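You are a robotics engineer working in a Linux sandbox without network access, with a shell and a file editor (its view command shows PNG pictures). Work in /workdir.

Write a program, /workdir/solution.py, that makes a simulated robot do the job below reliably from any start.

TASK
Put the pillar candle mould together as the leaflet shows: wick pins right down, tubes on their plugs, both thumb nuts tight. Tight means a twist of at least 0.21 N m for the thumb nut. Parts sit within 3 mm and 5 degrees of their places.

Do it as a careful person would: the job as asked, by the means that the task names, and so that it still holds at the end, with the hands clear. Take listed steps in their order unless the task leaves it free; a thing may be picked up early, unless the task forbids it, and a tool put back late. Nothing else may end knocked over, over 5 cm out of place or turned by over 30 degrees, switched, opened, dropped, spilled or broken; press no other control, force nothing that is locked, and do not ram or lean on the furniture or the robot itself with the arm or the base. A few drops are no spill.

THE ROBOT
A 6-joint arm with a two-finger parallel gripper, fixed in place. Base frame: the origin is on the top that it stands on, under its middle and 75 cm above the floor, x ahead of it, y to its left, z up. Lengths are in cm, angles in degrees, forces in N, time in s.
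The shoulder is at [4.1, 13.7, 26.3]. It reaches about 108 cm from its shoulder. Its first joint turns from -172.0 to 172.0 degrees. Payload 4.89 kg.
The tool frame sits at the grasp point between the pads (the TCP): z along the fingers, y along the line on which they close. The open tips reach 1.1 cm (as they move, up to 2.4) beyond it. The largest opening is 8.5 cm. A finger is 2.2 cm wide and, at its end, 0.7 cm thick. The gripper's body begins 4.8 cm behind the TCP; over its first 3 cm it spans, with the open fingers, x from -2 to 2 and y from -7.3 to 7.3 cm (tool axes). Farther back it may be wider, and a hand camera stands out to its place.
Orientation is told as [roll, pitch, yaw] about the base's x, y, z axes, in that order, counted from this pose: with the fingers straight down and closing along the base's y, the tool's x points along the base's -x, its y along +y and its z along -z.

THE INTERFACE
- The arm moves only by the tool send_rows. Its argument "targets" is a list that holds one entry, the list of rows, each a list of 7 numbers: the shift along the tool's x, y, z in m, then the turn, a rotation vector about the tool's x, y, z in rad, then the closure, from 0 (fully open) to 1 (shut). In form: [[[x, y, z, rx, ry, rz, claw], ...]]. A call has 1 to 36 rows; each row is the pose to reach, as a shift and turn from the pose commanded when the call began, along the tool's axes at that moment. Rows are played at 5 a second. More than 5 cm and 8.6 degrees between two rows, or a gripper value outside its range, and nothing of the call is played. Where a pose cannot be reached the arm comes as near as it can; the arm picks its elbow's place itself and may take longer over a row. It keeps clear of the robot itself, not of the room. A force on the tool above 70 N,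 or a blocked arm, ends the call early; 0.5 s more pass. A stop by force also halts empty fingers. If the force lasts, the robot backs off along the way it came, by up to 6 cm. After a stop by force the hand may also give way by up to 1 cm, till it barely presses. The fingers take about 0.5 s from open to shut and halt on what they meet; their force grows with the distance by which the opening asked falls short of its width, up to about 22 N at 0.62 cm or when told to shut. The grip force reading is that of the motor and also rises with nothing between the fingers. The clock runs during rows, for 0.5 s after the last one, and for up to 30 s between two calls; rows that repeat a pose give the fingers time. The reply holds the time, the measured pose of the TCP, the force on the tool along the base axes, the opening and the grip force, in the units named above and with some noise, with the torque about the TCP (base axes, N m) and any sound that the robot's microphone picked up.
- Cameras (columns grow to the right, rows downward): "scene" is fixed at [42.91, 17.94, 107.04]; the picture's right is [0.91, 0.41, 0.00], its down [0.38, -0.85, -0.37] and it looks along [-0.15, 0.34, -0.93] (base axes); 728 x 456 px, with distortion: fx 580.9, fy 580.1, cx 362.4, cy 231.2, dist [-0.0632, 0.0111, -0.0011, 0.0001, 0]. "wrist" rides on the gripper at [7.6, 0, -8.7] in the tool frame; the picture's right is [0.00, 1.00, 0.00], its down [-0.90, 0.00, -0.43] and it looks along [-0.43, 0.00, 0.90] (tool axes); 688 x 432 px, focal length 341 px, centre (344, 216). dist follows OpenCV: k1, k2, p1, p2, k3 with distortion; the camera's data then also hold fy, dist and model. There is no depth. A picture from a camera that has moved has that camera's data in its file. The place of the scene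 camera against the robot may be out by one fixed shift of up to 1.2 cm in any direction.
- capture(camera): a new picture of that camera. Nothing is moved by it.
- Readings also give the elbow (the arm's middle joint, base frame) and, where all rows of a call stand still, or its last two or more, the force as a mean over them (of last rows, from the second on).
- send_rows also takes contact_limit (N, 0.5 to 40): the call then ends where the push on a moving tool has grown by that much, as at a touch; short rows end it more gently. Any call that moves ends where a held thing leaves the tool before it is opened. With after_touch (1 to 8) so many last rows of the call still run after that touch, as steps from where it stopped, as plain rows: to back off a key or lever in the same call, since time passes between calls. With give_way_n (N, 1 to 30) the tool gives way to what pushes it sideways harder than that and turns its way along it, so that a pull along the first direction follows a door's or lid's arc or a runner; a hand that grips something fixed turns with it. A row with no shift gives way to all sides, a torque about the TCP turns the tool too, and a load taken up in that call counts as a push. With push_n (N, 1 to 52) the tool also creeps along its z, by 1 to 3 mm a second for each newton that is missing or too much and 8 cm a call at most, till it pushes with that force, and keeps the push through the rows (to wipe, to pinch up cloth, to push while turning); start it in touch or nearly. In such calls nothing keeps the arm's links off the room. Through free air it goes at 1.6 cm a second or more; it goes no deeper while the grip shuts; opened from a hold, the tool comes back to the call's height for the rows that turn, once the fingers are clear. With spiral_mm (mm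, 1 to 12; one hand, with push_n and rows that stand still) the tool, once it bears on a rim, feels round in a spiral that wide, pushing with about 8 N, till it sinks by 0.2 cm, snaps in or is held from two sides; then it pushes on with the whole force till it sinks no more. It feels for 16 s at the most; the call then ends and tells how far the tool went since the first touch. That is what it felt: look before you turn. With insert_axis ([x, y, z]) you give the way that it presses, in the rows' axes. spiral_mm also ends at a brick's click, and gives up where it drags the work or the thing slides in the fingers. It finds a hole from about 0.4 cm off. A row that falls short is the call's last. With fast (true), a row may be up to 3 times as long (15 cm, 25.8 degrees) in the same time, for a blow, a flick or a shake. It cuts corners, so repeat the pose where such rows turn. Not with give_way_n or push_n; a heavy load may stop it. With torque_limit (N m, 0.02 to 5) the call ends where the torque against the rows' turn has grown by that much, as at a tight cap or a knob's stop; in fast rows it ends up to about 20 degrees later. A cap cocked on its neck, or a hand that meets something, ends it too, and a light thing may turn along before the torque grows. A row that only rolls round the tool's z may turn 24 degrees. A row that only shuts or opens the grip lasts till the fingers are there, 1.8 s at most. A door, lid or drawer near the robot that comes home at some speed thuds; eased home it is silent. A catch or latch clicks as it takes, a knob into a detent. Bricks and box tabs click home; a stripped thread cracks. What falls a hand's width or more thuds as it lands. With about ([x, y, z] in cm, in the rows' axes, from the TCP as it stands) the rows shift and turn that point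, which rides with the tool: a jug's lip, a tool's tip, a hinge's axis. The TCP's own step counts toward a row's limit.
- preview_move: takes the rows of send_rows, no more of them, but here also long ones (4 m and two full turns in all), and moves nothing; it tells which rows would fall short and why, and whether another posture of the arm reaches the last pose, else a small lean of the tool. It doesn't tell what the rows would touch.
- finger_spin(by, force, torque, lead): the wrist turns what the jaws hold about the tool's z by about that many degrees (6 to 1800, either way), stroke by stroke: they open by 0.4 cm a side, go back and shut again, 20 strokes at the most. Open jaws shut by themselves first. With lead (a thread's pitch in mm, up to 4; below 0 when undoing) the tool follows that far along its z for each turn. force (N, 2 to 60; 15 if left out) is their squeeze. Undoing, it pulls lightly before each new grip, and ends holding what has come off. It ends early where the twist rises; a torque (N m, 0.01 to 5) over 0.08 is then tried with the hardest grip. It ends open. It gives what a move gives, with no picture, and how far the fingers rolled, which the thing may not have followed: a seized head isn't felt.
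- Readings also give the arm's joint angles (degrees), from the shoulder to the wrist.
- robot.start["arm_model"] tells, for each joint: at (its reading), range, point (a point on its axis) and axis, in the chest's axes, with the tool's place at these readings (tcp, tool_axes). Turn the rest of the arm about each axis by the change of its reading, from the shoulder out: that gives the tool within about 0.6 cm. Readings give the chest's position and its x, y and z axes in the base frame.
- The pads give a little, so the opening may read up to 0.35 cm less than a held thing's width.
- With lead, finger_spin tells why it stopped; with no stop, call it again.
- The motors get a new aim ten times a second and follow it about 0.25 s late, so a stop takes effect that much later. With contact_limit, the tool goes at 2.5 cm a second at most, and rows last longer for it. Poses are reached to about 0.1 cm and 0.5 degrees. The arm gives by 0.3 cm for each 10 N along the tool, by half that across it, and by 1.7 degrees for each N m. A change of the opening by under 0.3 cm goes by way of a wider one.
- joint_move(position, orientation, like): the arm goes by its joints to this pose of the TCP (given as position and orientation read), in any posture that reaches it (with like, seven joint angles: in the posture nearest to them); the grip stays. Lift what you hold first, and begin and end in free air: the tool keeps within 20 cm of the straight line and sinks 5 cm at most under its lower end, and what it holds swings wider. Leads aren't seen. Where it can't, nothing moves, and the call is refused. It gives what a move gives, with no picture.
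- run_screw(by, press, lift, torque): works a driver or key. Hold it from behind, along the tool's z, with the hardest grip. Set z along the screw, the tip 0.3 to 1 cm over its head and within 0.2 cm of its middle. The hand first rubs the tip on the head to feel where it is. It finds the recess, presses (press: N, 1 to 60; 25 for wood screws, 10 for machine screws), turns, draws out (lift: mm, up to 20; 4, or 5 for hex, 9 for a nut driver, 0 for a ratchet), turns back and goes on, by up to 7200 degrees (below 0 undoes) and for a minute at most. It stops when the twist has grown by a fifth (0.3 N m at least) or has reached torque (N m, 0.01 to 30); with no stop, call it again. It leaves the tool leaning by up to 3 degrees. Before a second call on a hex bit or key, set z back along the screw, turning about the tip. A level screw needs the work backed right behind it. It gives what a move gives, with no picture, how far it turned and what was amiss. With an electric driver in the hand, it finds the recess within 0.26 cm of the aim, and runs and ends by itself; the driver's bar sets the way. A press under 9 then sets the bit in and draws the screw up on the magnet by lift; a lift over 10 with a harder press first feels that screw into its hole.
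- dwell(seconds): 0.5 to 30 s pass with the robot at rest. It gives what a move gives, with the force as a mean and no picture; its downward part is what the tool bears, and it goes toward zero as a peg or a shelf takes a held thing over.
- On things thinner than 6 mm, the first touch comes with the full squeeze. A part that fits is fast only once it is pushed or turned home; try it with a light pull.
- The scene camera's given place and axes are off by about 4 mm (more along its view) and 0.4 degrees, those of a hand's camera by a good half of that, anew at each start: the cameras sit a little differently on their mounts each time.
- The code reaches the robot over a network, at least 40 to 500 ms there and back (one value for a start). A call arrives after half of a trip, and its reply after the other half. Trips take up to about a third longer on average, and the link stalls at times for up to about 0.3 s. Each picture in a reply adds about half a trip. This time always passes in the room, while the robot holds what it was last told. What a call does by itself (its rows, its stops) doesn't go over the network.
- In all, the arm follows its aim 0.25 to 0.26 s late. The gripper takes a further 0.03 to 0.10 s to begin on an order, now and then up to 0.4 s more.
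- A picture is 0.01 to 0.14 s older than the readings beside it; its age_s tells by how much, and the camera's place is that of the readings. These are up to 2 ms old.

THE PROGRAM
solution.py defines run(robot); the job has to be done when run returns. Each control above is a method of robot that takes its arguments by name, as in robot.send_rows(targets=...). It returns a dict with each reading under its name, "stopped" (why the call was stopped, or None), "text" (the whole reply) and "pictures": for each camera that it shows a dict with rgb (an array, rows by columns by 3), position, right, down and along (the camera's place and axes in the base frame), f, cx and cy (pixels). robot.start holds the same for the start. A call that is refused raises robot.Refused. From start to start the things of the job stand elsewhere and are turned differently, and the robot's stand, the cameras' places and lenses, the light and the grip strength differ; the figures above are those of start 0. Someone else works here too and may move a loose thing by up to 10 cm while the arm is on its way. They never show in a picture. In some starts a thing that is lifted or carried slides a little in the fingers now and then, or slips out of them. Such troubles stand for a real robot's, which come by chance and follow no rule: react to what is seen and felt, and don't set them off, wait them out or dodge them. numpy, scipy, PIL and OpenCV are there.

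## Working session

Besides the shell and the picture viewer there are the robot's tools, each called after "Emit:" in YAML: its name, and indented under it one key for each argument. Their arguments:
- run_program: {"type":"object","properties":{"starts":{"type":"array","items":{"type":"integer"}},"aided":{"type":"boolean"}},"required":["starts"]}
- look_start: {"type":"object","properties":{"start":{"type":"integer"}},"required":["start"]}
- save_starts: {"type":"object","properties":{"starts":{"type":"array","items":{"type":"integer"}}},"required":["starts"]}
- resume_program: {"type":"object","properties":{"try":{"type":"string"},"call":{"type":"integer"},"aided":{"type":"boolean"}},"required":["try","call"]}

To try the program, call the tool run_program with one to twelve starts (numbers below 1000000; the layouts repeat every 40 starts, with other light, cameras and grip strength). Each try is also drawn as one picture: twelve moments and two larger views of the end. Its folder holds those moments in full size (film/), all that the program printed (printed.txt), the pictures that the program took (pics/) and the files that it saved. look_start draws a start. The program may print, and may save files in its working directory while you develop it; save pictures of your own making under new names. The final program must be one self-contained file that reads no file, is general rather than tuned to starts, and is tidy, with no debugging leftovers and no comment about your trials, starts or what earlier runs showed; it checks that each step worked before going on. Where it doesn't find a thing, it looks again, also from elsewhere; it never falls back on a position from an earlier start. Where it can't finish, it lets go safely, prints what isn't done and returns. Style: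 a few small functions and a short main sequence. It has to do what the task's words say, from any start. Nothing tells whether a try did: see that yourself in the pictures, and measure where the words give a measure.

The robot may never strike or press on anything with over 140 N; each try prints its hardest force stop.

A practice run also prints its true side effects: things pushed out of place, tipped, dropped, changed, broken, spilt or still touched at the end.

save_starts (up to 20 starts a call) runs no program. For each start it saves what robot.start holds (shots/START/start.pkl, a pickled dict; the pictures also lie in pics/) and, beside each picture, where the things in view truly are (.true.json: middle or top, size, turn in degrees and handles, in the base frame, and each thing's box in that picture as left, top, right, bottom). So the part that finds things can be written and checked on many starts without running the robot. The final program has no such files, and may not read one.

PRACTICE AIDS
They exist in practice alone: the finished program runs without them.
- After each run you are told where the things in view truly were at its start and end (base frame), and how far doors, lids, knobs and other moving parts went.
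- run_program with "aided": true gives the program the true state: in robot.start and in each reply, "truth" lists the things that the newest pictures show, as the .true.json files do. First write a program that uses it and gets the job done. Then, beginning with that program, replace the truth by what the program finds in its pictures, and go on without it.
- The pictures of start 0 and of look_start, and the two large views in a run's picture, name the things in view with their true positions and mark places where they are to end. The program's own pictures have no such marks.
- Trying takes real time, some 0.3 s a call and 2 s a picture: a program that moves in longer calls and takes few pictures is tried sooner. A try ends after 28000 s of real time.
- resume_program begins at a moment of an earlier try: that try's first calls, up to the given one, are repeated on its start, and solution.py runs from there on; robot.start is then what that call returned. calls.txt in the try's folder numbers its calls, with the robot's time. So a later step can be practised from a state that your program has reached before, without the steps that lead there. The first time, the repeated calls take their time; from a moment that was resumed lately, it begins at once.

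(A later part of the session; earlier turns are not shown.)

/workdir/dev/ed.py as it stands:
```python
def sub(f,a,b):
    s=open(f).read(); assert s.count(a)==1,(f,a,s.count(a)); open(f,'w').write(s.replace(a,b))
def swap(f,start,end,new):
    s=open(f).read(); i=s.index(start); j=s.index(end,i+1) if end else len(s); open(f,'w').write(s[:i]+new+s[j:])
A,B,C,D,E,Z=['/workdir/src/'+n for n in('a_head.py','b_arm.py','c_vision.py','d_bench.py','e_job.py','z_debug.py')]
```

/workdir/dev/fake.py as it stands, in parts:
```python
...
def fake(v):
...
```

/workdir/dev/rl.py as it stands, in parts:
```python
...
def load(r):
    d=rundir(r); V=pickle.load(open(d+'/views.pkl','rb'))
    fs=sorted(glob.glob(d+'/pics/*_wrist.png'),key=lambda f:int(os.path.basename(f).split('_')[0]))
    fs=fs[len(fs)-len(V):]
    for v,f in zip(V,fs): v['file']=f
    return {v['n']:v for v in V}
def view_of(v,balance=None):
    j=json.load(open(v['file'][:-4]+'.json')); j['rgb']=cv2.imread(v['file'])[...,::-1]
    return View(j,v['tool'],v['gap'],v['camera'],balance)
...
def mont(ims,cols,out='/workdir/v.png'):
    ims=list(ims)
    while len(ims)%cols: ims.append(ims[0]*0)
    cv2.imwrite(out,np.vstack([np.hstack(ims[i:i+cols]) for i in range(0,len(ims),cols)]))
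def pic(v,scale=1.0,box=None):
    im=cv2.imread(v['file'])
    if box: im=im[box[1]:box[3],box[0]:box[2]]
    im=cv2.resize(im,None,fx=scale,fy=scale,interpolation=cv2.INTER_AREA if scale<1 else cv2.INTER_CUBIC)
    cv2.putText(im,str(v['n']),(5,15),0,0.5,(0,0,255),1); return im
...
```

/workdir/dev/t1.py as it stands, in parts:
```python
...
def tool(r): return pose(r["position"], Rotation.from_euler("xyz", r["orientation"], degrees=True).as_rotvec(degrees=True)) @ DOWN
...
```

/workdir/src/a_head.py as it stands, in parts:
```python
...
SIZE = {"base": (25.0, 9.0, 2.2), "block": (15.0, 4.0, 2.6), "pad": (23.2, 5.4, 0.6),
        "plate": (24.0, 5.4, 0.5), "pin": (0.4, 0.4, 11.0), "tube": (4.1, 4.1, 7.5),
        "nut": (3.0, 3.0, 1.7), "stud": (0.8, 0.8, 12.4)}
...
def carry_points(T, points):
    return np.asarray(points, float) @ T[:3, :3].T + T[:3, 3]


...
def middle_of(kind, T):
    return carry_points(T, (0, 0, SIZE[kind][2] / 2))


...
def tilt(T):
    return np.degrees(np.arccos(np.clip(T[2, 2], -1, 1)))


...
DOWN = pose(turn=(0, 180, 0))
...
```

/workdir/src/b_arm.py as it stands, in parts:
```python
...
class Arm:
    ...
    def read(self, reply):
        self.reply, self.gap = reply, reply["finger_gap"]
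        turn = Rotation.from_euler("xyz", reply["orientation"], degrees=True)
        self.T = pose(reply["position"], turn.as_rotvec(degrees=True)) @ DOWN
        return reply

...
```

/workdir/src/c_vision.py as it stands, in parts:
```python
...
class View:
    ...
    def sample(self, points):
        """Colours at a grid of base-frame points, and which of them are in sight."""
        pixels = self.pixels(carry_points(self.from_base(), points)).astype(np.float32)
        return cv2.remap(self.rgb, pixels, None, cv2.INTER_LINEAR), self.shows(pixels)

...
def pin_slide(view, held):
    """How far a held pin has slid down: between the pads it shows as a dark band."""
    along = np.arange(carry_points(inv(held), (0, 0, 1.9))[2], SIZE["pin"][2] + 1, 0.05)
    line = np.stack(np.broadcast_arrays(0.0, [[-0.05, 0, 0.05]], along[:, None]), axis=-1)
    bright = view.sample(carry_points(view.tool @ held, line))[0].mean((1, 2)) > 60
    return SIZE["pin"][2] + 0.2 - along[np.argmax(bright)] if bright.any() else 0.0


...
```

```bash
cd /workdir && cat src/d_bench.py; cat dev/fake.py; cat mk.sh sm lg
```

```text
# ---------------------------------------------------------------- what is where

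def hand_spheres(T, gap):
    """The hand as spheres (x, y, z, radius) at this tool pose and opening."""
    half, tip = gap / 2, tip_reach(gap)
    finger = np.array([(x, half + 0.33, tip - 0.35, 0.37) for x in (-0.75, 0, 0.75)]
                      + [(x, half + 0.6, tip - 1.7, 0.7) for x in (-0.6, 0.6)]
                      + [(0, half + 1.2, tip - 4.5, 1.8), (0, 4.3 + gap / 10, -6.5, 2.1)])
    body = [(0, 0, -9, 4.2), (0, 0, -14, 4.2), (8.2, 0, -10, 2.4), (-4.5, 0, -12, 2.2), (-3.2, 0, -9, 1.8)]
    hand = np.vstack([finger, finger * (1, -1, 1, 1), body])
    return np.c_[carry_points(T, hand[:, :3]), hand[:, 3]]


def arm_spheres(T, gap):
    return np.vstack([hand_spheres(T, gap), wrist_spheres(T)])


def columns_of(kind, T):
    """A thing as upright columns (x, y, top, radius)."""
    length, width, height = SIZE[kind]
    half = (length - width) / 2 + (length > width) * 0.15 * width
    levels = np.linspace(max(height, RIM_TOP), 0, int(height) + 2 if fallen(T) else 1)
    points = carry_points(T, box_corners(np.linspace(-half, half, int(half) + 1), [0], levels))
    return np.insert(points + (0, 0, width / 2 * np.sin(np.radians(tilt(T)))), 3, width / 2, axis=1)


def beside_mount(points):
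    """How far points lie outside the robot's mounting plate, seen from above."""
    return (abs(points[..., :2] - MOUNT_MIDDLE) - MOUNT_HALF).max(-1)


class Bench:
    """The places of the mould, of the loose parts and of whatever else stands about."""

    SEARCH_SPOTS = ((-34, 5), (32, 0), (0, 5), (22, -20), (25, 20), (-10, -16), (-25, 16), (48, -8), (0, 0))

    def __init__(self, arm):
        self.arm, self.view, self.base = arm, None, None
        self.loose = {kind: [] for kind in ("pad", "plate", "block", "tube", "nut", "pin")}
        self.fitted, self.misses, self.mislaid = [], [], set()
        self.searches = {kind: product((34, 42, 27), self.SEARCH_SPOTS) for kind in self.loose}
        self.cells = level_grid(SHOULDER, 120, 1.0, 0.0)
        self.green, self.wooden = np.zeros((2, *self.cells.shape[:2]), bool)

    def look(self):
        arm = self.arm
        picture = arm.robot.capture(camera="wrist")["pictures"]["wrist"]
        self.view = View(picture, arm.T, arm.gap, arm.camera, self.view and self.view.balance)
        return self.view

    def note(self, view):
        """Take in what a view shows; returns the loose things found in it."""
        rgb, in_sight = view.sample(self.cells)
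        self.green |= in_sight & coloured(rgb, "bench")
        self.wooden |= in_sight & coloured(rgb, "block")
        found = {}
        for kind, known in self.loose.items():
            poses = self.pins_in(view, found["block"]) if kind == "pin" else detect(view, kind, known)
            found[kind] = self.update(kind, poses)
        standing = [(kind, T) for kind, T in self.things() if not fallen(T)]
        for kind in self.mislaid & {"pin", "tube"}:
            found[kind] += self.update(kind, lying(view, kind, standing))
        return found

    def update(self, kind, poses):
        """Enter the poses at which loose things were seen in place of what was known of them."""
        poses = [T for T in poses if apart(T, self.base) < 65 and self.doubts(kind, T) < 3
                 and (fallen(T) or not self.fitted or not self.on_mould(middle_of(kind, T)))]
        older = [T for T in self.loose[kind] if all(offset(kind, T, new) > 3 for new in poses)]
        self.loose[kind] = (poses + older)[:1 if kind in (*FLAT, "block") else None]
        return poses

    def pins_in(self, view, blocks):
        known, slots = self.loose["pin"], [T @ flat(x, 0, SLOT_FLOOR) for T in blocks[:1] for x in SLOTS]
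        self.loose["pin"] = [T for T in known if fallen(T) or not slots]
        return [T for T in slots if pin_stands(view, T, any(apart(T, pin) < 2 for pin in known))]

    def forget(self, kind, part):
        self.loose[kind] = [T for T in self.loose[kind] if T is not part]

    def strike_off(self, kind, part):
        """Note that a part is not where it had seemed to be."""
        self.forget(kind, part)
        self.misses.append(middle_of(kind, part))

    def doubts(self, kind, part):
        return sum(norm(middle_of(kind, part) - miss) < 1.5 for miss in self.misses)

    def on_mould(self, point):
        return (abs(carry_points(inv(self.base), point)[:2]) < np.divide(SIZE["base"][:2], 2)).all()

    def seat(self, kind, x):
        return self.base @ flat(x, 0, SEAT[kind])

    def things(self):
        return ([(kind, T) for kind, poses in self.loose.items() for T in poses] + [("base", self.base)]
                + [("stud", self.base @ flat(x, 0)) for x in STUDS]
                + [(kind, self.seat(kind, x)) for kind, x in self.fitted])

    def covered(self, margin):
        """The cells of the bench that lie under known things or this near them."""
        columns = np.vstack([columns_of(*thing) for thing in self.things()])
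        return np.any([norm(self.cells[..., :2] - c[:2], axis=-1) < c[3] + margin for c in columns], 0)

    def read_map(self, values, points):
        return ndimage.map_coordinates(values, (points - self.cells[0, 0]).T[1::-1], order=1)

    def clearance(self, skip=None):
        """A function of spheres and a slope: how far they keep from everything but one part.

        Large unknown things behind the mould are taken to lean back by that slope, as the leaflet does."""
        known = self.green | self.wooden | self.covered(2.5) | (norm((self.cells - SHOULDER)[..., :2], axis=-1) < 30)
        labels, _ = ndimage.label(ndimage.binary_opening(~known, np.ones((3, 3))))
        large = ndimage.binary_closing((labels > 0) & (np.bincount(labels.ravel())[labels] > 150), iterations=2)
        small = self.cells[(labels > 0) & ~large] + (0, 0, 8)
        large &= carry_points(inv(self.base), self.cells)[..., 1] * carry_points(inv(self.base), SHOULDER)[1] < 0
        room = ndimage.distance_transform_edt(~large) - ndimage.distance_transform_edt(large)
        points, rgb, in_sight = self.view.plan(1.2, 0.4)
        slats = points[in_sight & ndimage.binary_opening(coloured(rgb, "block"))]
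        mount = self.cells[abs(beside_mount(self.cells) + 2.2) < 0.5] + (0, 0, MOUNT_TOP)
        columns = np.vstack([columns_of(kind, T) for kind, T in self.things() if T is not skip]
                            + [np.insert(slats, 3, 0.2, axis=1), np.insert([*mount, *small], 3, 0.5, axis=1)])

        def distance(spheres, slope):
            centres = spheres[:, :3]
            beside = norm(centres[:, None, :2] - columns[:, :2], axis=2) - columns[:, 3]
            above = centres[:, None, 2] - columns[:, 2]
            to_columns = np.where((beside > 0) & (above > 0), np.hypot(beside, above),
                                  np.maximum(beside, above)).min(1)
            to_large = (self.read_map(room, centres) + slope * centres[:, 2]) / np.hypot(1, slope)
            return np.min([to_columns, to_large, centres[:, 2] + 1], axis=0) - spheres[:, 3]
        return distance

    def awkwardness(self, gap, skip=None):
        """A function that rates a tool pose by the room round hand and wrist, the reach and the turn to it."""
        clearance, here = self.clearance(skip), split_yaw(self.arm.T)[0]

        def rating(T):
            spheres = arm_spheres(T, gap)
            room = clearance(spheres, 0.5 if tilt(T @ DOWN) < 25 else 0.1)
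            if room[spheres[:, 3] == WRIST_RADIUS].min() < 1.5:
                return np.inf
            cramped = max(0, 1 - (room / np.clip(spheres[:, 3] * 1.3, 0.4, 3.0)).min())
            strained = max(0, 0.5 - min(posture(T)[2], posture(up(T, 5))[2]))
            return 8 * cramped ** 2 + 4 * strained + abs(split_yaw(T)[0] - here) / 120
        return rating

    def aim_at(self, target, distance, yaws=range(0, 360, 20), pitches=(15, 0, -15)):
        """Point the camera at a target from a place that is clear and in easy reach."""
        arm, clearance, here = self.arm, self.clearance(), split_yaw(self.arm.T)[0]
        back = DOWN @ pose(-carry_points(CAMERA, (0, 0, distance)))
        options = [((abs(roll) + abs(pitch - pitches[0])) / 15, flat(*target, yaw) @ pose(turn=(roll, pitch, 0)) @ back)
                   for yaw, pitch, roll in product(yaws, pitches, (0, -15, 15))]

        def rating(T):
            cramped = max(0, 2 - clearance(arm_spheres(T, FULL_GAP), 0.1).min())
            return 2 * cramped + 20 * max(0, 0.5 - posture(T)[2]) + abs(split_yaw(T)[0] - here) / 90
        arm.travel(best_option(options, rating, lambda T: arm.can_follow(arm.route(T, CRUISE))), CRUISE)

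    def look_at(self, *aim):
        self.aim_at(*aim)
        return self.look()

    def base_sightings(self):
        """Look over the bench from one place after another; yields what looks like the mould base."""
        arm = self.arm
        with suppress(Trouble):
            arm.swing_from_mast()
        bearing = bench_bearing(arm.robot.start["pictures"]["scene"])
        bearing = heading(arm.T[:3, 3] - SHOULDER) if bearing is None else bearing
        for shift, twist in ((0, 0), (0, 70), (18, -40), (-18, 40), (0, -90), (36, 0), (-30, 0)):
            spot = SHOULDER + 46 * direction(bearing + shift)
            with suppress(Trouble):
                arm.travel(raised(flat(*spot[:2], 0, bearing + twist) @ pose(turn=(0, 8, 0)) @ DOWN, 33), 27)
            for base in detect(self.look(), "base")[:1]:
                yield facing(base, base[:3, 3] - SHOULDER)

    def calibrate_on(self, base):
        """Calibrate the hand camera on the base; False if the pictures do not agree with it."""
        self.base, views = base, [self.view]
        self.note(self.view)
        for x, yaw, distance, pitch in ((-5, -72, 36, 22), (0, -108, 23, 3), (0, 72, 23, 3), (5, 108, 36, 22)):
            with suppress(Trouble):
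                views.append(self.look_at(middle_of("base", base @ flat(x, 0, 1)), distance,
                                          [heading(base[:, 0]) + yaw], [pitch]))
        guesses = [facing(T, base[:3, 0]) for view in views for T in detect(view, "base")]
        camera, self.base, match = best_fit(calibrate(views, T) for T in guesses)
        if match < 0.8 or len(views) < 3:
            return False
        for view in views:
            self.arm.camera = view.camera = camera
            self.note(view)
        return True

    def survey(self):
        """Find the base and see what stands on either side of it."""
        if not any(self.calibrate_on(base) for base in self.base_sightings()):
            raise Failure("the mould base was not found")
        for spot in self.SEARCH_SPOTS[1::-1]:
            self.scan((self.base @ flat(*spot))[:3, 3], 40)

    def scan(self, spot, distance=34):
        """See what lies round this spot of the bench, if the camera can get there."""
        with suppress(Trouble):
            self.note(self.look_at(spot * (1, 1, 0), distance))

    def find(self, kind):
        """The last known pose of such a part; if there is none, look round the bench for one."""
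        while not self.loose[kind]:
            distance, spot = next(self.searches[kind], (None, None))
            if spot is None:
                raise Failure(f"no {kind} was found")
            self.mislaid.add(kind)
            self.scan((self.base @ flat(*spot))[:3, 3], distance)
        return min(self.loose[kind], key=lambda T: (self.doubts(kind, T), fallen(T), apart(T, self.base)))

    def find_again(self, kind, guess):
        """The part's pose from a new picture, or None if it is no longer there."""
        for T in self.note(self.look())[kind]:
            if offset(kind, T, guess) < 2 and fallen(T) == fallen(guess):
                return self.range_pin(T) if kind == "pin" and fallen(T) else T
        return self.strike_off(kind, guess)

    def range_pin(self, seen):
        """A fallen pin may lie on something: take its height from a second picture."""
        first, arm = self.view, self.arm
        aside = [(0, pose(side * 7 * seen[:3, 1]) @ up(arm.T, 2)) for side in (-1, 1)]
        arm.follow(best_option(aside, self.awkwardness(FULL_GAP), lambda T: arm.can_follow([T])))
        pin, match = triangulate_pin([first, self.look()], seen)
        if match < 0.3:
            return self.strike_off("pin", seen)
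        self.forget("pin", seen)
        self.loose["pin"].append(pin)
        return pin

    def watch_base(self, x=0.0):
        """Look at the mould, whose base slides easily, and note where it stands now."""
        yaws = heading(self.base[:, 0]) + np.array([-130, -50, 50, 130])
        view = self.look_at(self.seat("pad", x / 2)[:3, 3], 28, yaws, (15, 25))
        guesses = [self.base] + [facing(T, self.base[:3, 0]) for T in detect(view, "base")]
        parts = [(kind, flat(at, 0, SEAT[kind])) for kind, at in STEPS[:len(self.fitted) + 1]]
        base, match = best_fit(fit_pose("base", view.beside([(kind, T @ seat) for kind, seat in parts]), T,
                                        (0.1, 0.1, 0, 0, 0, 0.5), (7, 4, 2.5, 1.5)) for T in guesses)
        self.base = base if match > 0.6 else self.base
        return view

    def inspect(self, kind, x, sunk=0.0):
        """Tells whether this part shows in its place."""
        view = self.watch_base(x)
        if kind == "pin":
            return False
        seat = up(self.seat(kind, x), -sunk)
        spread = (0.1, 0.1, 0.1, 0, 0, 0) if kind in ROUND else (0.1, 0.1, 0.2, 0.1, 1, 0.5)
        T, match = fit_pose(kind, view, seat, spread, (4, 2.5, 2))
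        return match > 0.45 and apart(T, seat) < 0.3 and tilt(T) < 2


exec(open('/workdir/dev/rl.py').read().split("if __name__")[0])
import time
def fake(v):
    class FA: 
        T=v['tool']; gap=8.5
        def can_follow(s,st): return True
        route=Arm.route
    b=Bench(FA()); b.base=v['base']; b.loose.update(v['loose']); b.fitted=v['fitted']; b.view=view_of(v); b.wooden,b.green=[np.unpackbits(v.get(k,v['bare']))[:b.green.size].reshape(b.green.shape)>0 for k in('bare','green')]
    if not v.get('wood'): b.wooden&=~b.green
    return b
#!/bin/bash
# usage: mk.sh [final | extra.py]
cd /workdir
cat src/[a-e]_*.py > solution.py
[ "$1" = final ] || cat src/z_debug.py $1 >> solution.py
python -c "import ast;ast.parse(open('solution.py').read())"
#!/bin/bash
for d in /workdir/runs/$1*; do echo -n "== $(basename $d): "; grep "^\*\|^!!" $d/log.txt | grep -v "picked\|calib\|SLID nut" | sed 's/; the commanded pose is now the measured one//; s/^\* left//; s/^\* ok \([a-z]*\) #[0-9]*/\1;/; s/^\* //' | cut -c1-170 | paste -sd' ' | tr -s ' '; done
#!/bin/bash
# lg RUN from to [width]
sed -n "/#$2 /,/#$3 /p" /workdir/runs/$1/log.txt | sed 's/<fit_part//; s/<insert//; s/; the commanded pose is now the measured one//' | grep -v "can_follow.*every row\|taken" | cut -c1-${4:-190}
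```

```bash
cd /workdir && python dev/rl.py 034_start61 2 1.0 58 83 123 99
```

```text
Traceback (most recent call last):
  File "/workdir/dev/rl.py", line 35, in <module>
    mont([pic(V[int(n)],float(sys.argv[3]),box) for n in a or V],int(sys.argv[2]))
              ~^^^^^^^^
KeyError: 99
```

```bash
cd /workdir && cat dev/rl.py; python dev/rl.py 034_start61 2 1.0 58 83 123 100
```

```text
import pickle,glob,json,os,sys,re
exec(''.join(open(f).read() for f in sorted(glob.glob('/workdir/src/[a-y]_*.py'))))
np.set_printoptions(precision=2,suppress=True,linewidth=170)
def rundir(r): return glob.glob(f'/workdir/runs/{r}' if '_' in r else f'/workdir/runs/{r}_*')[0]
def load(r):
    d=rundir(r); V=pickle.load(open(d+'/views.pkl','rb'))
    fs=sorted(glob.glob(d+'/pics/*_wrist.png'),key=lambda f:int(os.path.basename(f).split('_')[0]))
    fs=fs[len(fs)-len(V):]
    for v,f in zip(V,fs): v['file']=f
    return {v['n']:v for v in V}
def view_of(v,balance=None):
    j=json.load(open(v['file'][:-4]+'.json')); j['rgb']=cv2.imread(v['file'])[...,::-1]
    return View(j,v['tool'],v['gap'],v['camera'],balance)
def P(T): return f"({T[0,3]:.2f} {T[1,3]:.2f} {T[2,3]:.2f} y{heading(T[:,0]):.1f} t{tilt(T):.1f})"
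def mont(ims,cols,out='/workdir/v.png'):
    ims=list(ims)
    while len(ims)%cols: ims.append(ims[0]*0)
    cv2.imwrite(out,np.vstack([np.hstack(ims[i:i+cols]) for i in range(0,len(ims),cols)]))
def pic(v,scale=1.0,box=None):
    im=cv2.imread(v['file'])
    if box: im=im[box[1]:box[3],box[0]:box[2]]
    im=cv2.resize(im,None,fx=scale,fy=scale,interpolation=cv2.INTER_AREA if scale<1 else cv2.INTER_CUBIC)
    cv2.putText(im,str(v['n']),(5,15),0,0.5,(0,0,255),1); return im
def overlay(v,things,scale=2.0,box=None,reach=2):
    im=cv2.resize(np.clip(v.rgb,0,255).astype('uint8')[...,::-1],None,fx=scale,fy=scale,interpolation=cv2.INTER_CUBIC)
    for k,T in things:
        M=v.from_base()@T; px,nm,off,fd=find_edges(v,M,outline(k,inv(M)[:3,3]),reach)
        for p,o,f in zip(px,off,fd): cv2.circle(im,tuple(((p+0.5)*scale-0.5).round().astype(int).tolist()),1,(0,255,0) if f and abs(o)<1 else (0,0,255),-1)
    if box: im=im[int(box[1]*scale):int(box[3]*scale),int(box[0]*scale):int(box[2]*scale)]
    return np.ascontiguousarray(im)
if __name__=='__main__':
    # rl.py RUN cols scale [box=l,t,r,b] callnos...
    V=load(sys.argv[1]); a=sys.argv[4:]; box=None
    if a and ',' in a[0]: box=[int(x) for x in a.pop(0).split(',')]
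    mont([pic(V[int(n)],float(sys.argv[3]),box) for n in a or V],int(sys.argv[2]))
```

View /workdir/v.png

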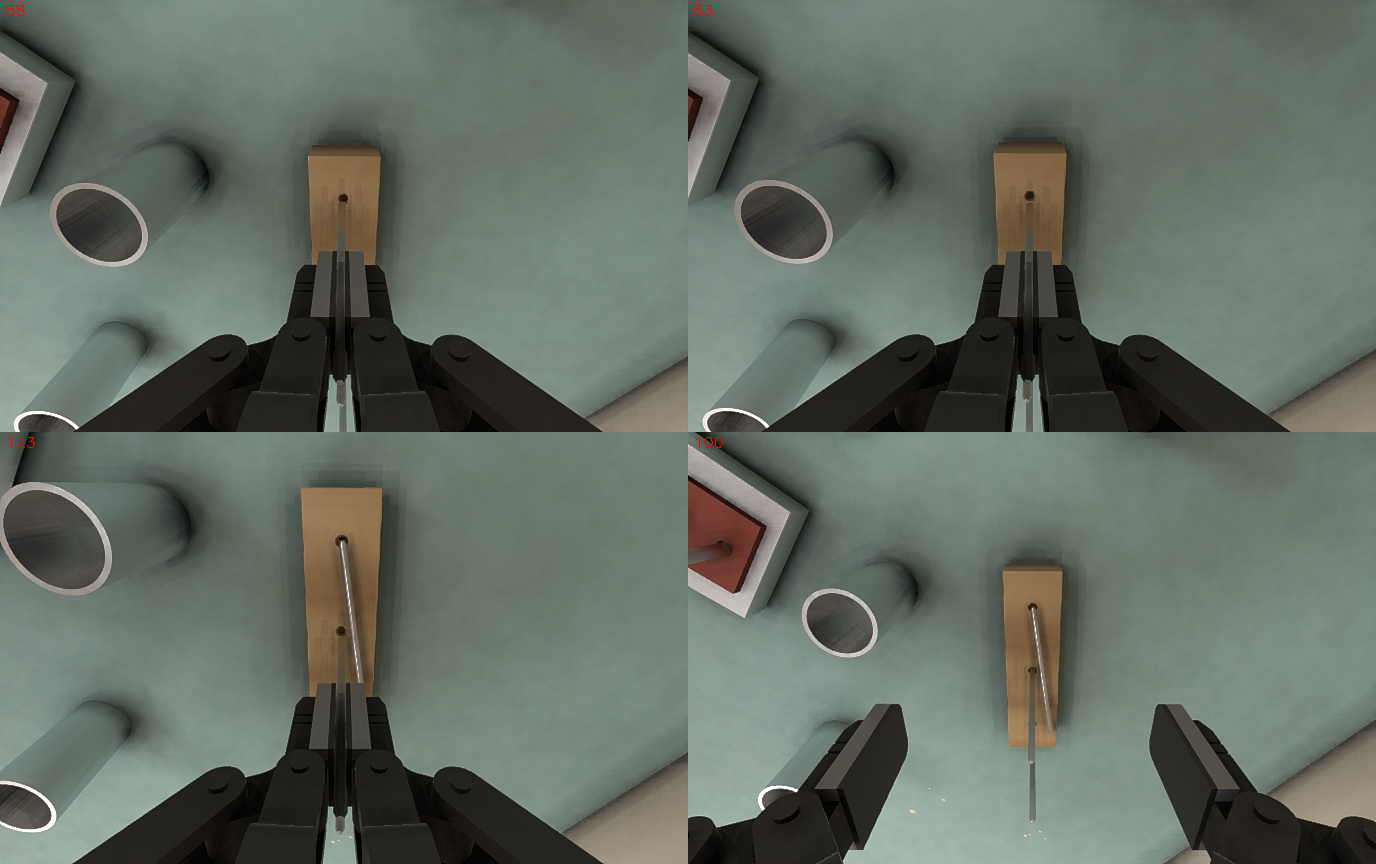

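```bash
cd /workdir && cat src/z_debug.py; grep -l "inhand pin" runs/*/log.txt | wc -l; grep "^\* inhand pin" runs/0[23]*/log.txt | cut -c1-150
```

```text
# ======== development logging (not part of the final program)
import pickle, sys, traceback
np.set_printoptions(precision=2, suppress=True, linewidth=200)
_run = run
_LOG = []; _VIEWS = []
def _log(*a): _LOG.append(' '.join(str(x) for x in a))
def _p(T): return f"({T[0,3]:.2f} {T[1,3]:.2f} {T[2,3]:.2f} y{heading(T[:,0]):.1f} t{tilt(T):.1f})"
def _h(H): A = DOWN @ H; return f"{A[:3,3]}{turn_of(A)}"
_NAMES = {'red sealing pad': 'pad', 'blue pouring plate': 'plate', 'wick pin': 'pin', 'mould tube': 'tube', 'thumb nut': 'nut', 'mould base': 'base', 'pin block': 'block', 'plate rest': 'rest'}
_SKIP = ('t','position','orientation','wrist_force','ft_torque','finger_gap','finger_force','joint angles','elbow','chest position','chest axes',"joints allow a turn about the tool's z of")
class _Spy:
    def __init__(s, robot): s.r = robot; s.start = robot.start; s.Refused = robot.Refused; s.n = 0; s.seen = set(); s.truth = []; s.held = None
    def __getattr__(s, name):
        def call(**kw):
            if s.n > 800: raise RuntimeError('too many calls')
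            r = getattr(s.r, name)(**kw); s.n += 1
            f = sys._getframe(1); st = []
            while f and len(st) < 3:
                if f.f_code.co_name not in ('send', 'w', '<genexpr>', '<lambda>'): st.append(f.f_code.co_name)
                f = f.f_back
            ex = [l[:260] for l in r['text'].split('\n') if l.split(':')[0] not in _SKIP]
            ex = [e[:17] + ' TOUCH' if 'as much as was asked' in e else e.replace('mean force: ', 'mF') for e in ex]
            if 'position' in r:
                _log(f"  #{s.n}", '<'.join(st), r['t'], r['position'], r['orientation'], 'F', r['wrist_force'], 'Tq', r['ft_torque'], 'gap', r['finger_gap'], *ex)
            else: _log(f"  #{s.n}", '<'.join(st), *ex)
            for t in r.get('truth') or []:
                key = (t['name'], tuple(t['centre']), t.get('tilt'), t.get('yaw'))
                if key not in s.seen and t['name'] in _NAMES: s.seen = {k for k in s.seen if k[0] != key[0] or norm(np.subtract(k[1], key[1])) > 2.5} | {key}; _log('    TRUE', _NAMES[t['name']], t['centre'], 'y', t['yaw'], 't', t['tilt'], t['foot_top_z'])
            if r.get('truth'): s.truth = [dict(t, name=_NAMES[t['name']]) for t in r['truth'] if t['name'] in _NAMES]
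            if r.get('truth') and 'position' in r:
                if r['finger_force'] > 8 and r['finger_gap'] > 0.2:
                    T = pose(r["position"], Rotation.from_euler("xyz", r["orientation"], degrees=True).as_rotvec(degrees=True))
                    c = [(norm(np.array(t['centre']) - T[:3, 3] + (0, 0, 3)), i) for i, t in enumerate(s.truth) if t['name'] in BITE and abs(SIZE[t['name']][1] - r['finger_gap']) < 0.4]
                    if c and min(c)[0] < 8 and st[0] != 'spin':
                        t = s.truth[min(c)[1]]; h = carry_points(inv(T), t['centre'])
                        if s.held is not None and norm(h - s.held) > 0.17: _log(f"* SLID {t['name']} {h - s.held} t{t['tilt']} #{s.n} {st[0]}"); s.held = h
                        if s.held is None: s.held = h
                else: s.held = None
            return r
        return call
def _wrap(owner, name, fmt):
    f = owner[name] if isinstance(owner, dict) else getattr(owner, name)
    def w(*a, **k):
        try: r = f(*a, **k)
        except Trouble as e:
            if not getattr(e, 'told', 0): _log('!! TROUBLE in', name, e); e.told = 1
            raise
        m = fmt(r, *a, **k)
        if m: _log(m)
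        return r
    owner.__setitem__(name, w) if isinstance(owner, dict) else setattr(owner, name, w)
_G = globals()
def _look(v, b):
    _VIEWS.append(dict(n=b.arm.robot.n, tool=v.tool, gap=b.arm.gap, camera=v.camera, base=b.base, loose={k: list(x) for k, x in b.loose.items()}, fitted=list(b.fitted), held=b.arm.held, taken=b.arm.taken_from, mislaid=set(b.mislaid), bare=np.packbits(b.wooden), wood=1, green=np.packbits(b.green), truth=b.arm.robot.truth, by=sys._getframe(2).f_code.co_name, loc={k: x for k, x in sys._getframe(2).f_locals.items() if k in ('kind', 'held', 'x')}))
_wrap(Bench, 'look', _look)
_MOVES = []
_send = Arm.send
def _send2(a, poses, **o):
    T0 = a.T; r = _send(a, poses, **o); _MOVES.append((a.robot.n, T0, poses[-1], a.T, o, r['stopped'])); return r
_send2.__code__ = _send2.__code__.replace(co_name='send'); Arm.send = _send2
_wrap(Bench, 'note', lambda r, b, v: '   saw ' + ' '.join(k + _p(T) for k in r for T in r[k]))
_wrap(_G, 'calibrate', lambda r, *a: f"* calib {(inv(CAMERA)@r[0])[:3,3]}{turn_of(inv(CAMERA)@r[0])} base{_p(r[1])} m{r[2]:.2f}")
_wrap(_G, 'choose_grasp', lambda r, b, k, part: f"   grasp {k} {_p(part)} held {_h(square_in_hand(k, inv(r[0])@part))} room {posture(r[0])[2]:.1f} clear {b.clearance(skip=part)(arm_spheres(r[0],SIZE[k][1]+JAW_PLAY),0.5).min():.2f} wrist {b.clearance(skip=part)(wrist_spheres(r[0]),0.5).min():.1f}")
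_wrap(_G, 'lay_down', lambda r, b, k: f"* laid {k} #{b.arm.robot.n}")
_wrap(_G, 'press_home', lambda r, b, k, *a: f"* pressed {r:.2f}")
_wrap(_G, 'insert', lambda *a: None)
_wrap(_G, 'locate', lambda *a: None)
_wrap(_G, 'pick', lambda r, b, k, *a: f"* picked {k} {_h(b.arm.held)} #{b.arm.robot.n}")
_wrap(_G, 'fit_pose', lambda r, k, vs, g, *a, **kw: (sys._getframe(2).f_code.co_name == 'inspect' or sys._getframe(4).f_code.co_name == 'watch_base' and sys._getframe(2).f_code.co_name != 'fit_resting') and f"   insp {k} {(inv(g)@r[0])[:3,3]}{turn_of(inv(g)@r[0])} m{r[1]:.2f}")
_wrap(Bench, 'inspect', lambda r, b, k, *x: f"* {'ok' if r else 'BAD'} {k} #{b.arm.robot.n}")
_wrap(_G, 'see_in_hand', lambda r, b, k, *a: f"{'*' if r > 0.3 else '  '} inhand {k} {_h(b.arm.held)} d{r:.2f} #{b.arm.robot.n}")
_wrap(Arm, 'lower_to', lambda r, *a: f"* left {r:.2f}")
_wrap(_G, 'spin', lambda r, b, *x: f"* s{b.arm.reply['fingers rolled']:.0f}{'T' if r[1] else b.arm.reply['stopped'] or ''}")
def run(robot):
    spy = _Spy(robot)
    try: _G.get('_dev', _run)(spy)
    except (Trouble, Failure) as e: _log('!! ENDED', e)
    except Exception: _log('!! CRASH', traceback.format_exc()[-900:])
    open('log.txt', 'w').write('\n'.join(_LOG) + '\n'); pickle.dump(_VIEWS, open('views.pkl', 'wb')); pickle.dump(_MOVES, open('moves.pkl', 'wb'))
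    for l in _LOG:
        if l.startswith('!!'): print(l[-400:])
82
runs/021_start0/log.txt:* inhand pin [ -0.04   0.   -12.  ][0.  0.2 0. ] d3.19 #57
runs/026_start12/log.txt:* inhand pin [ 2.27  0.   -9.68][  0.  -13.9   0. ] d1.16 #105
runs/026_start20/log.txt:* inhand pin [ -0.03   0.   -12.25][0.  0.2 0. ] d3.48 #59
runs/033_start17/log.txt:* inhand pin [  0.08   0.   -11.5 ][ 0. -0.  0.] d2.69 #81
runs/034_start61/log.txt:* inhand pin [ -0.09   0.   -12.5 ][0.  0.2 0. ] d3.72 #58
runs/034_start61/log.txt:* inhand pin [  0.08   0.   -12.95][ 0.  -0.1  0. ] d4.07 #83
runs/034_start79/log.txt:* inhand pin [ -0.03   0.   -11.9 ][ 0.  -0.1  0. ] d3.09 #81
```

```bash
cd /workdir && cat > dev/t20.py <<'E'
exec(open('/workdir/dev/fake.py').read())
out=[]
for d in sorted(glob.glob('runs/0[23][0-9]_*')):
    r=os.path.basename(d)
    try: V=load(r)
    except Exception as e: continue
    for n,v in V.items():
        if v.get('by')!='see_in_hand' or v['loc'].get('kind')!='pin' or v['held'] is None: continue
        tr=[t for t in v['truth'] if t['name']=='pin']
        if not tr: continue
        c=min((carry_points(inv(v['tool']),t['centre']) for t in tr),key=lambda p:norm(p[:2])+0.2*abs(p[2]-3))
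        out.append((r,n,v,c))
pickle.dump(out,open('dev/pinviews.pkl','wb'))
print(len(out))
for r,n,v,c in out:
    m=middle_of('pin',v['held'])
    if abs(c[2]-3.3)>0.3 or abs(m[2]-3.3)>0.3: print(r,n,c,m,round(tilt(DOWN@v['held'])))
E
python dev/t20.py
```

```text
Traceback (most recent call last):
  File "/workdir/dev/t20.py", line 8, in <module>
    if v.get('by')!='see_in_hand' or v['loc'].get('kind')!='pin' or v['held'] is None: continue
                                                                    ~^^^^^^^^
KeyError: 'held'
```

```bash
cd /workdir && sed -i "s/v\['held'\] is None/v.get('held') is None/" dev/t20.py && python dev/t20.py
```

```text
350
026_start12 124 [-3.36  0.05  2.25] [-2.68  0.    2.21] 90
026_start12 159 [-0.66  0.03  3.9 ] [-0.64  0.    3.87] 45
026_start12 162 [-0.66 -0.05  3.85] [-0.64  0.    3.87] 45
026_start12 187 [0.3  0.02 3.21] [1.  0.  3.8] 52
026_start12 221 [0.15 0.04 3.18] [0.92 0.   3.76] 52
026_start12 224 [ 0.17 -0.    3.15] [0.92 0.   3.76] 52
026_start19 125 [1.42 0.05 4.68] [0.61 0.   3.84] 45
026_start19 128 [ 1.43 -0.05  4.72] [0.61 0.   3.84] 45
026_start19 133 [1.5  0.02 4.64] [0.61 0.   3.84] 45
026_start19 138 [1.44 0.03 4.67] [0.61 0.   3.84] 45
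026_start19 143 [ 1.43 -0.1   4.64] [0.61 0.   3.84] 45
026_start19 148 [1.35 0.12 4.73] [0.61 0.   3.84] 45
026_start19 153 [1.47 0.07 4.52] [0.61 0.   3.84] 45
026_start19 159 [ 1.3  -0.11  4.77] [0.61 0.   3.84] 45
026_start19 164 [1.46 0.13 4.67] [0.61 0.   3.84] 45
026_start19 169 [ 1.52 -0.11  4.47] [0.61 0.   3.84] 45
026_start19 174 [1.2  0.05 4.82] [0.61 0.   3.84] 45
026_start19 204 [0.59 0.03 3.85] [0.61 0.   3.86] 45
026_start19 207 [ 0.62 -0.01  3.87] [0.61 0.   3.86] 45
026_start19 231 [ 0.96 -0.06  3.83] [0.99 0.   3.8 ] 52
026_start19 250 [ 0.53 -0.04  3.75] [0.57 0.   3.84] 45
026_start19 253 [0.57 0.   3.79] [0.57 0.   3.84] 45
026_start20 59 [0.16 0.04 6.24] [-0.    0.    3.27] 0
026_start20 62 [0.16 0.04 6.23] [0.01 0.   6.75] 0
026_start20 149 [ 2.83 -0.01  2.03] [2.85 0.   2.01] 97
026_start20 170 [0.67 0.   3.88] [0.66 0.   3.9 ] 45
026_start20 173 [ 0.66 -0.06  3.89] [0.66 0.   3.9 ] 45
026_start21 128 [0.99 0.04 3.79] [0.99 0.   3.77] 52
026_start21 131 [0.99 0.02 3.82] [0.99 0.   3.77] 52
026_start21 158 [-2.71 -0.02  2.18] [-2.75  0.    2.24] 90
026_start21 181 [0.61 0.04 3.91] [0.63 0.   3.86] 45
026_start21 204 [0.96 0.02 3.75] [0.92 0.   3.76] 52
026_start21 207 [0.98 0.05 3.74] [0.92 0.   3.76] 52
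026_start7 141 [-2.11 -0.94  4.17] [2.85 0.   2.  ] 97
026_start7 165 [0.67 0.06 3.91] [0.61 0.   3.84] 45
026_start7 168 [0.59 0.05 3.91] [0.61 0.   3.84] 45
026_start7 222 [0.05 0.   0.95] [-0.91  0.    3.74] 52
028_start20 165 [-1.45 -0.04  2.2 ] [-2.74  0.    2.21] 90
028_start20 189 [ 2.74 -0.01  2.19] [2.7  0.   2.21] 90
028_start20 214 [-0.58 -0.    3.76] [-0.58  0.    3.84] 45
028_start20 217 [-0.59  0.04  3.75] [-0.58  0.    3.84] 45
028_start20 251 [-0.79 -0.03  3.66] [-0.95  0.    3.76] 52
028_start20 309 [-0.67  0.1   3.9 ] [-0.62  0.    3.87] 45
028_start20 360 [-0.56  0.06  3.77] [-0.57  0.    3.81] 45
028_start20 363 [-0.59 -0.03  3.9 ] [-0.57  0.    3.81] 45
028_start7 179 [-2.61  0.02  0.24] [-2.69  0.    0.11] 90
028_start7 201 [0.67 0.06 3.91] [0.64 0.   3.85] 45
028_start7 205 [0.68 0.06 3.86] [0.64 0.   3.85] 45
033_start17 81 [-0.32 -0.03  6.32] [-0.08  0.    3.31] 0
033_start17 84 [-0.32 -0.03  6.31] [-0.08  0.    6.  ] 0
034_start61 61 [-0.09  0.01  3.25] [0.07 0.   7.  ] 0
034_start61 86 [-0.19 -0.01  3.33] [-0.07  0.    7.45] 0
034_start7 140 [-0.46  0.05  2.28] [-2.73  0.    2.19] 90
034_start7 168 [ 0.61 -0.03  3.86] [0.62 0.   3.87] 45
034_start7 171 [0.66 0.02 3.83] [0.62 0.   3.87] 45
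034_start76 163 [-0.5   0.01  3.76] [-0.59  0.    3.81] 45
034_start76 167 [-0.56  0.03  3.79] [-0.59  0.    3.81] 45
034_start79 81 [-0.    0.06  6.24] [0.04 0.   3.31] 0
034_start79 84 [0.   0.05 6.22] [0.04 0.   6.4 ] 0
```

```bash
cd /workdir && cat > dev/t21.py <<'E'
exec(open('/workdir/dev/fake.py').read())
out=pickle.load(open('dev/pinviews.pkl','rb'))
rows=[];prof=[]
for r,n,v,c in out:
    if tilt(DOWN@v['held'])>30: continue
    held=v['held']
    if middle_of('pin',held)[2]>4.5: continue
    view=view_of(v)
    along=np.arange(6.9,12.5,0.05)
    line=np.stack(np.broadcast_arrays(0.0,[[-0.05,0,0.05]],along[:,None]),axis=-1)
    rgb=view.sample(carry_points(view.tool@held,line))[0]
    prof.append((r,n,c[2]-3.3,rgb.mean(1),tilt(DOWN@held)))
pickle.dump(prof,open('dev/pinprof.pkl','wb'))
prof.sort(key=lambda p:(p[2]>1,p[3][10:60].max()))
im=np.stack([p[3] for p in prof],1)
cv2.imwrite('v.png',cv2.resize(np.clip(im[...,::-1]*1.8,0,255).astype('uint8'),None,fx=4,fy=4,interpolation=cv2.INTER_NEAREST))
for p in prof[-14:]+prof[:3]: print(p[0],p[1],round(p[2],1),round(p[4]),p[3].mean(1)[::5].round().astype(int))
E
python dev/t21.py; cp v.png v1.png; python - <<'E'
exec(open('/workdir/dev/fake.py').read())
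ims=[pic(load(r)[n],3,(290,170,400,432)) for r,n in (('034_start61',58),('034_start61',123),('034_start79',81),('033_start17',81),('026_start20',59))]
mont(ims,5)
E
```

```text
033_start38 53 0.2 0 [ 41  41  42  42  44  45  45  42  36  28  21  20  21  24  30  34  46 139 139 140 144 137 125]
026_start7 79 -0.0 0 [ 33  35  37  38  43  45  45  42  37  30  22  15  12  12  13  16  18  18 151 151 153 152 151]
033_start17 106 0.1 0 [ 40  39  41  41  43  47  46  44  40  35  29  22  17  13  13  13  16  16  58 114 139 151 147]
034_start60 110 0.1 0 [ 45  47  48  47  44  41  27  20  20  21  20  21  23  27  29  29  53 103 102 172  95  98 106]
034_start46 56 -0.1 7 [ 25  26  27  31  37  42  45  48  46  46  41  32  28  28  25  29  82 144 153 162 166 170   0]
029_start2 63 -0.0 0 [ 39  43  46  48  47  46  36  35  23  17  19  21  23  30  32  34  42 141 139 142 139 130 133]
026_start12 77 0.0 7 [ 41  44  47  48  43  39  31  20  16  15  15  17  21  23  22  23  77 122 127 136 143 149 152]
029_start4 115 -0.0 0 [ 45  45  46  47  48  49  48  48  43  37  36  25  16  17  17  18  19  40 126 127 127 128 118]
026_start12 105 -0.1 14 [ 27  23  21  19  19  19  19  19  20  25  30  40  55  70  68  17  86 114 115 119 122 124 127]
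034_start61 58 -0.1 0 [ 56  58  59  60  60  58  53  50  43  38  32  27  24  23  27  26  27  26  87  90 156 127 129]
034_start61 83 0.0 0 [ 59  62  63  64  63  58  52  46  38  28  25  22  21  22  24  24  24  23 103 103 106 108 112]
033_start17 81 3.0 0 [ 26  24  34  46  48  49  54 120 122 125 128 128 126 127 126 127 130 134 136 133 135 134 136]
026_start20 59 2.9 0 [ 23  21  20  28 127 128 124 117 111 106 130 130 133 132 131 129 128 126 127 127 128 153 131]
034_start79 81 2.9 0 [ 47  34  36  24  32 129 138 142 145 146 148 148 151 152 147 146 149 144 143 124 109 176 179]
029_start13 116 -0.0 7 [ 13   8   6   5   4   3   4   4   4   4   4   3   6  11  11  12  20 116 112  88 104 123 121]
034_start7 85 0.1 0 [ 17  12   7   5   4   5   5   5   6   6   7   6   5   7   9  10  12  58  94  60  76 109 113]
033_start39 157 0.1 0 [ 18  15   7   4   3   4   4   4   6   6   7   5   7   9  10  12  13  27 124 125 124 122 121]
```

View /workdir/v1.png

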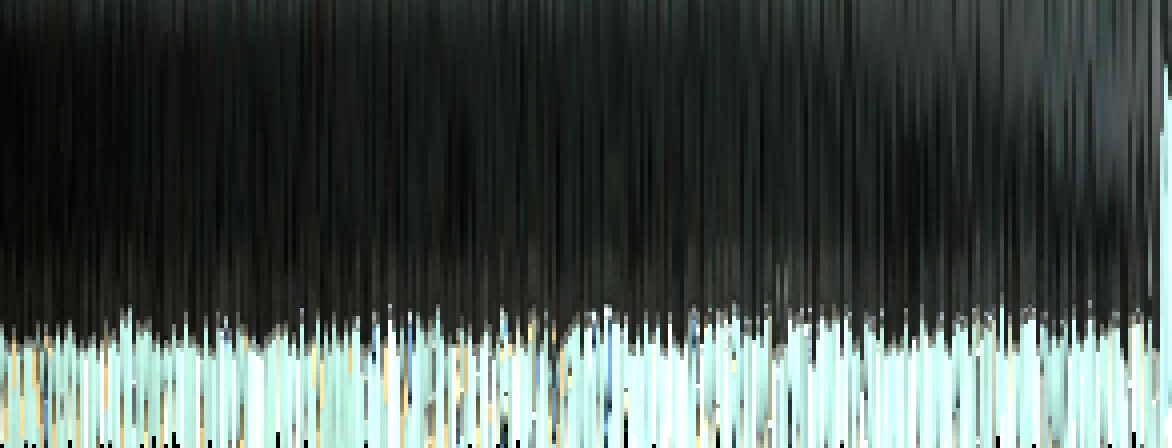

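View /workdir/v.png

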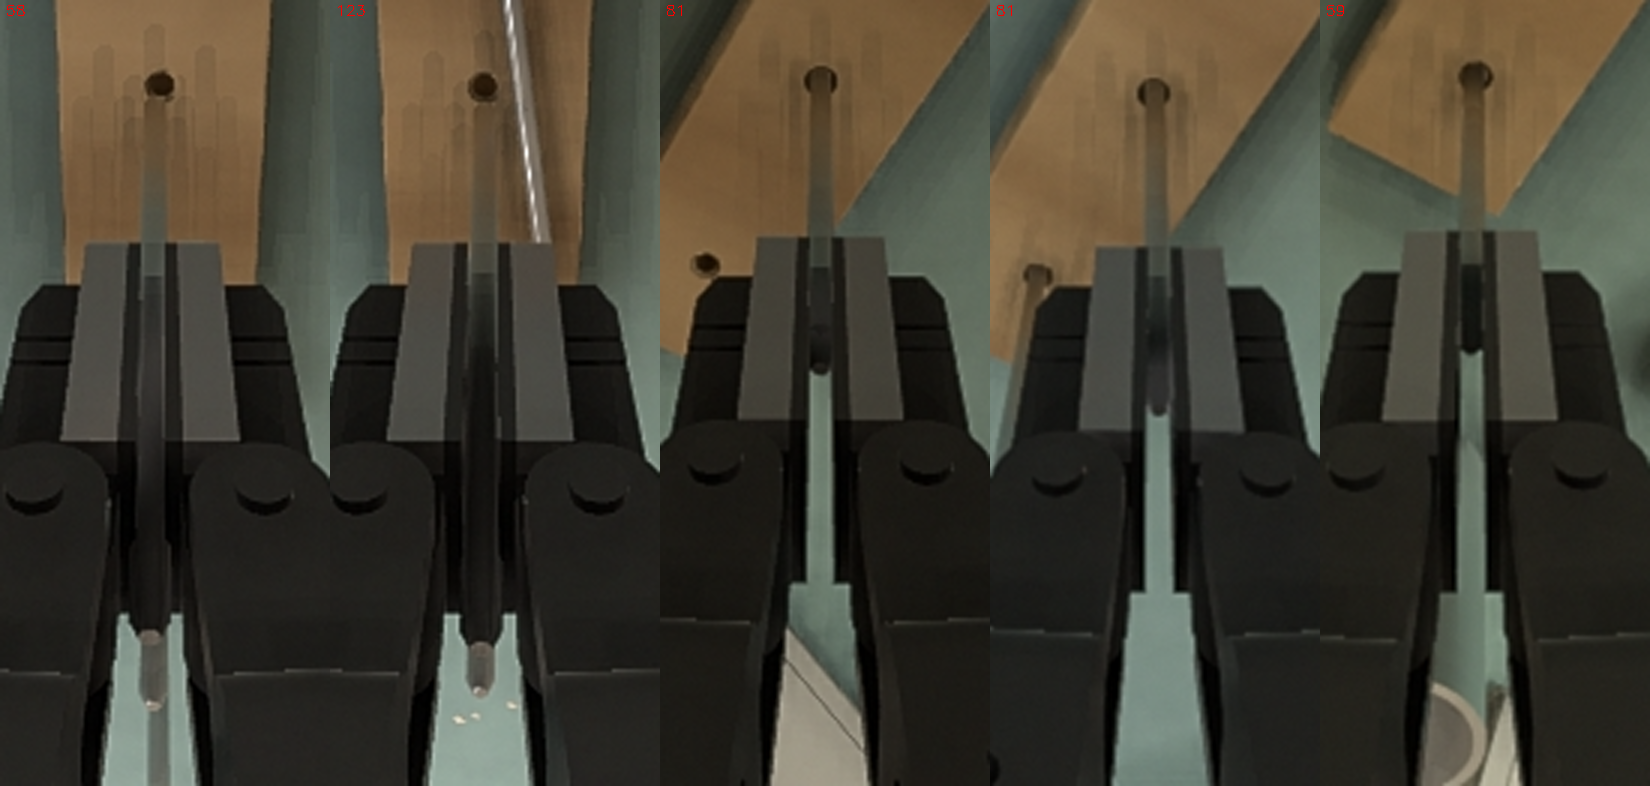

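```bash
cd /workdir && rm -rf dev/src_034 && cp -r src dev/src_034 && python - <<'E'
exec(open('dev/ed.py').read())
sub(C,'''    """How far a held pin has slid down: between the pads it shows as a dark band."""
    along = np.arange(carry_points(inv(held), (0, 0, 1.9))[2], SIZE["pin"][2] + 1, 0.05)''','''    """How far a held pin has slid down: between the pads it shows as a dark band with a sharp end."""
    along = np.arange(carry_points(inv(held), (0, 0, 2.1))[2], SIZE["pin"][2] + 1, 0.05)''')
sub(C,'''    bright = view.sample(carry_points(view.tool @ held, line))[0].mean((1, 2)) > 60
    return SIZE["pin"][2] + 0.2 - along[np.argmax(bright)] if bright.any() else 0.0''','''    level = view.sample(carry_points(view.tool @ held, line))[0].mean((1, 2))
    ends = level[5:] > np.clip(level[:-5] + 25, 60, 100)
    return SIZE["pin"][2] - along[np.argmax(ends)] if ends.any() else 0.0''')
E
cat > dev/t22.py <<'E'
exec(open('/workdir/dev/fake.py').read())
out=pickle.load(open('dev/pinviews.pkl','rb'))
e=[]
for r,n,v,c in out:
    if tilt(DOWN@v['held'])>30: continue
    s=pin_slide(view_of(v),v['held']); t=c[2]-middle_of('pin',v['held'])[2]
    e.append(s-t)
    if abs(s-t)>0.5 or abs(s)>0.6: print(r,n,round(s,2),round(t,2))
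print(len(e),np.mean(e),np.std(e))
E
python dev/t22.py
```

```text
026_start20 59 3.53 2.97
026_start20 62 0.05 -0.52
026_start20 84 0.54 0.03
029_start2 63 0.49 -0.03
029_start2 91 0.54 0.02
029_start2 94 0.54 0.01
032_start23 60 0.47 -0.05
032_start29 59 0.51 -0.0
032_start33 54 0.5 -0.0
033_start12 61 0.49 -0.02
033_start17 81 2.69 3.01
033_start18 64 0.54 0.02
033_start18 117 0.54 0.0
033_start30 55 0.61 0.03
033_start30 58 0.56 0.03
033_start37 93 0.45 -0.05
034_start46 56 0.43 -0.07
034_start60 57 0.52 0.02
034_start60 60 0.52 -0.04
034_start61 61 0.0 -3.75
034_start61 86 0.0 -4.12
034_start79 57 0.53 -0.07
034_start79 81 3.14 2.93
298 0.23590644441928946 0.35696446190483505
```

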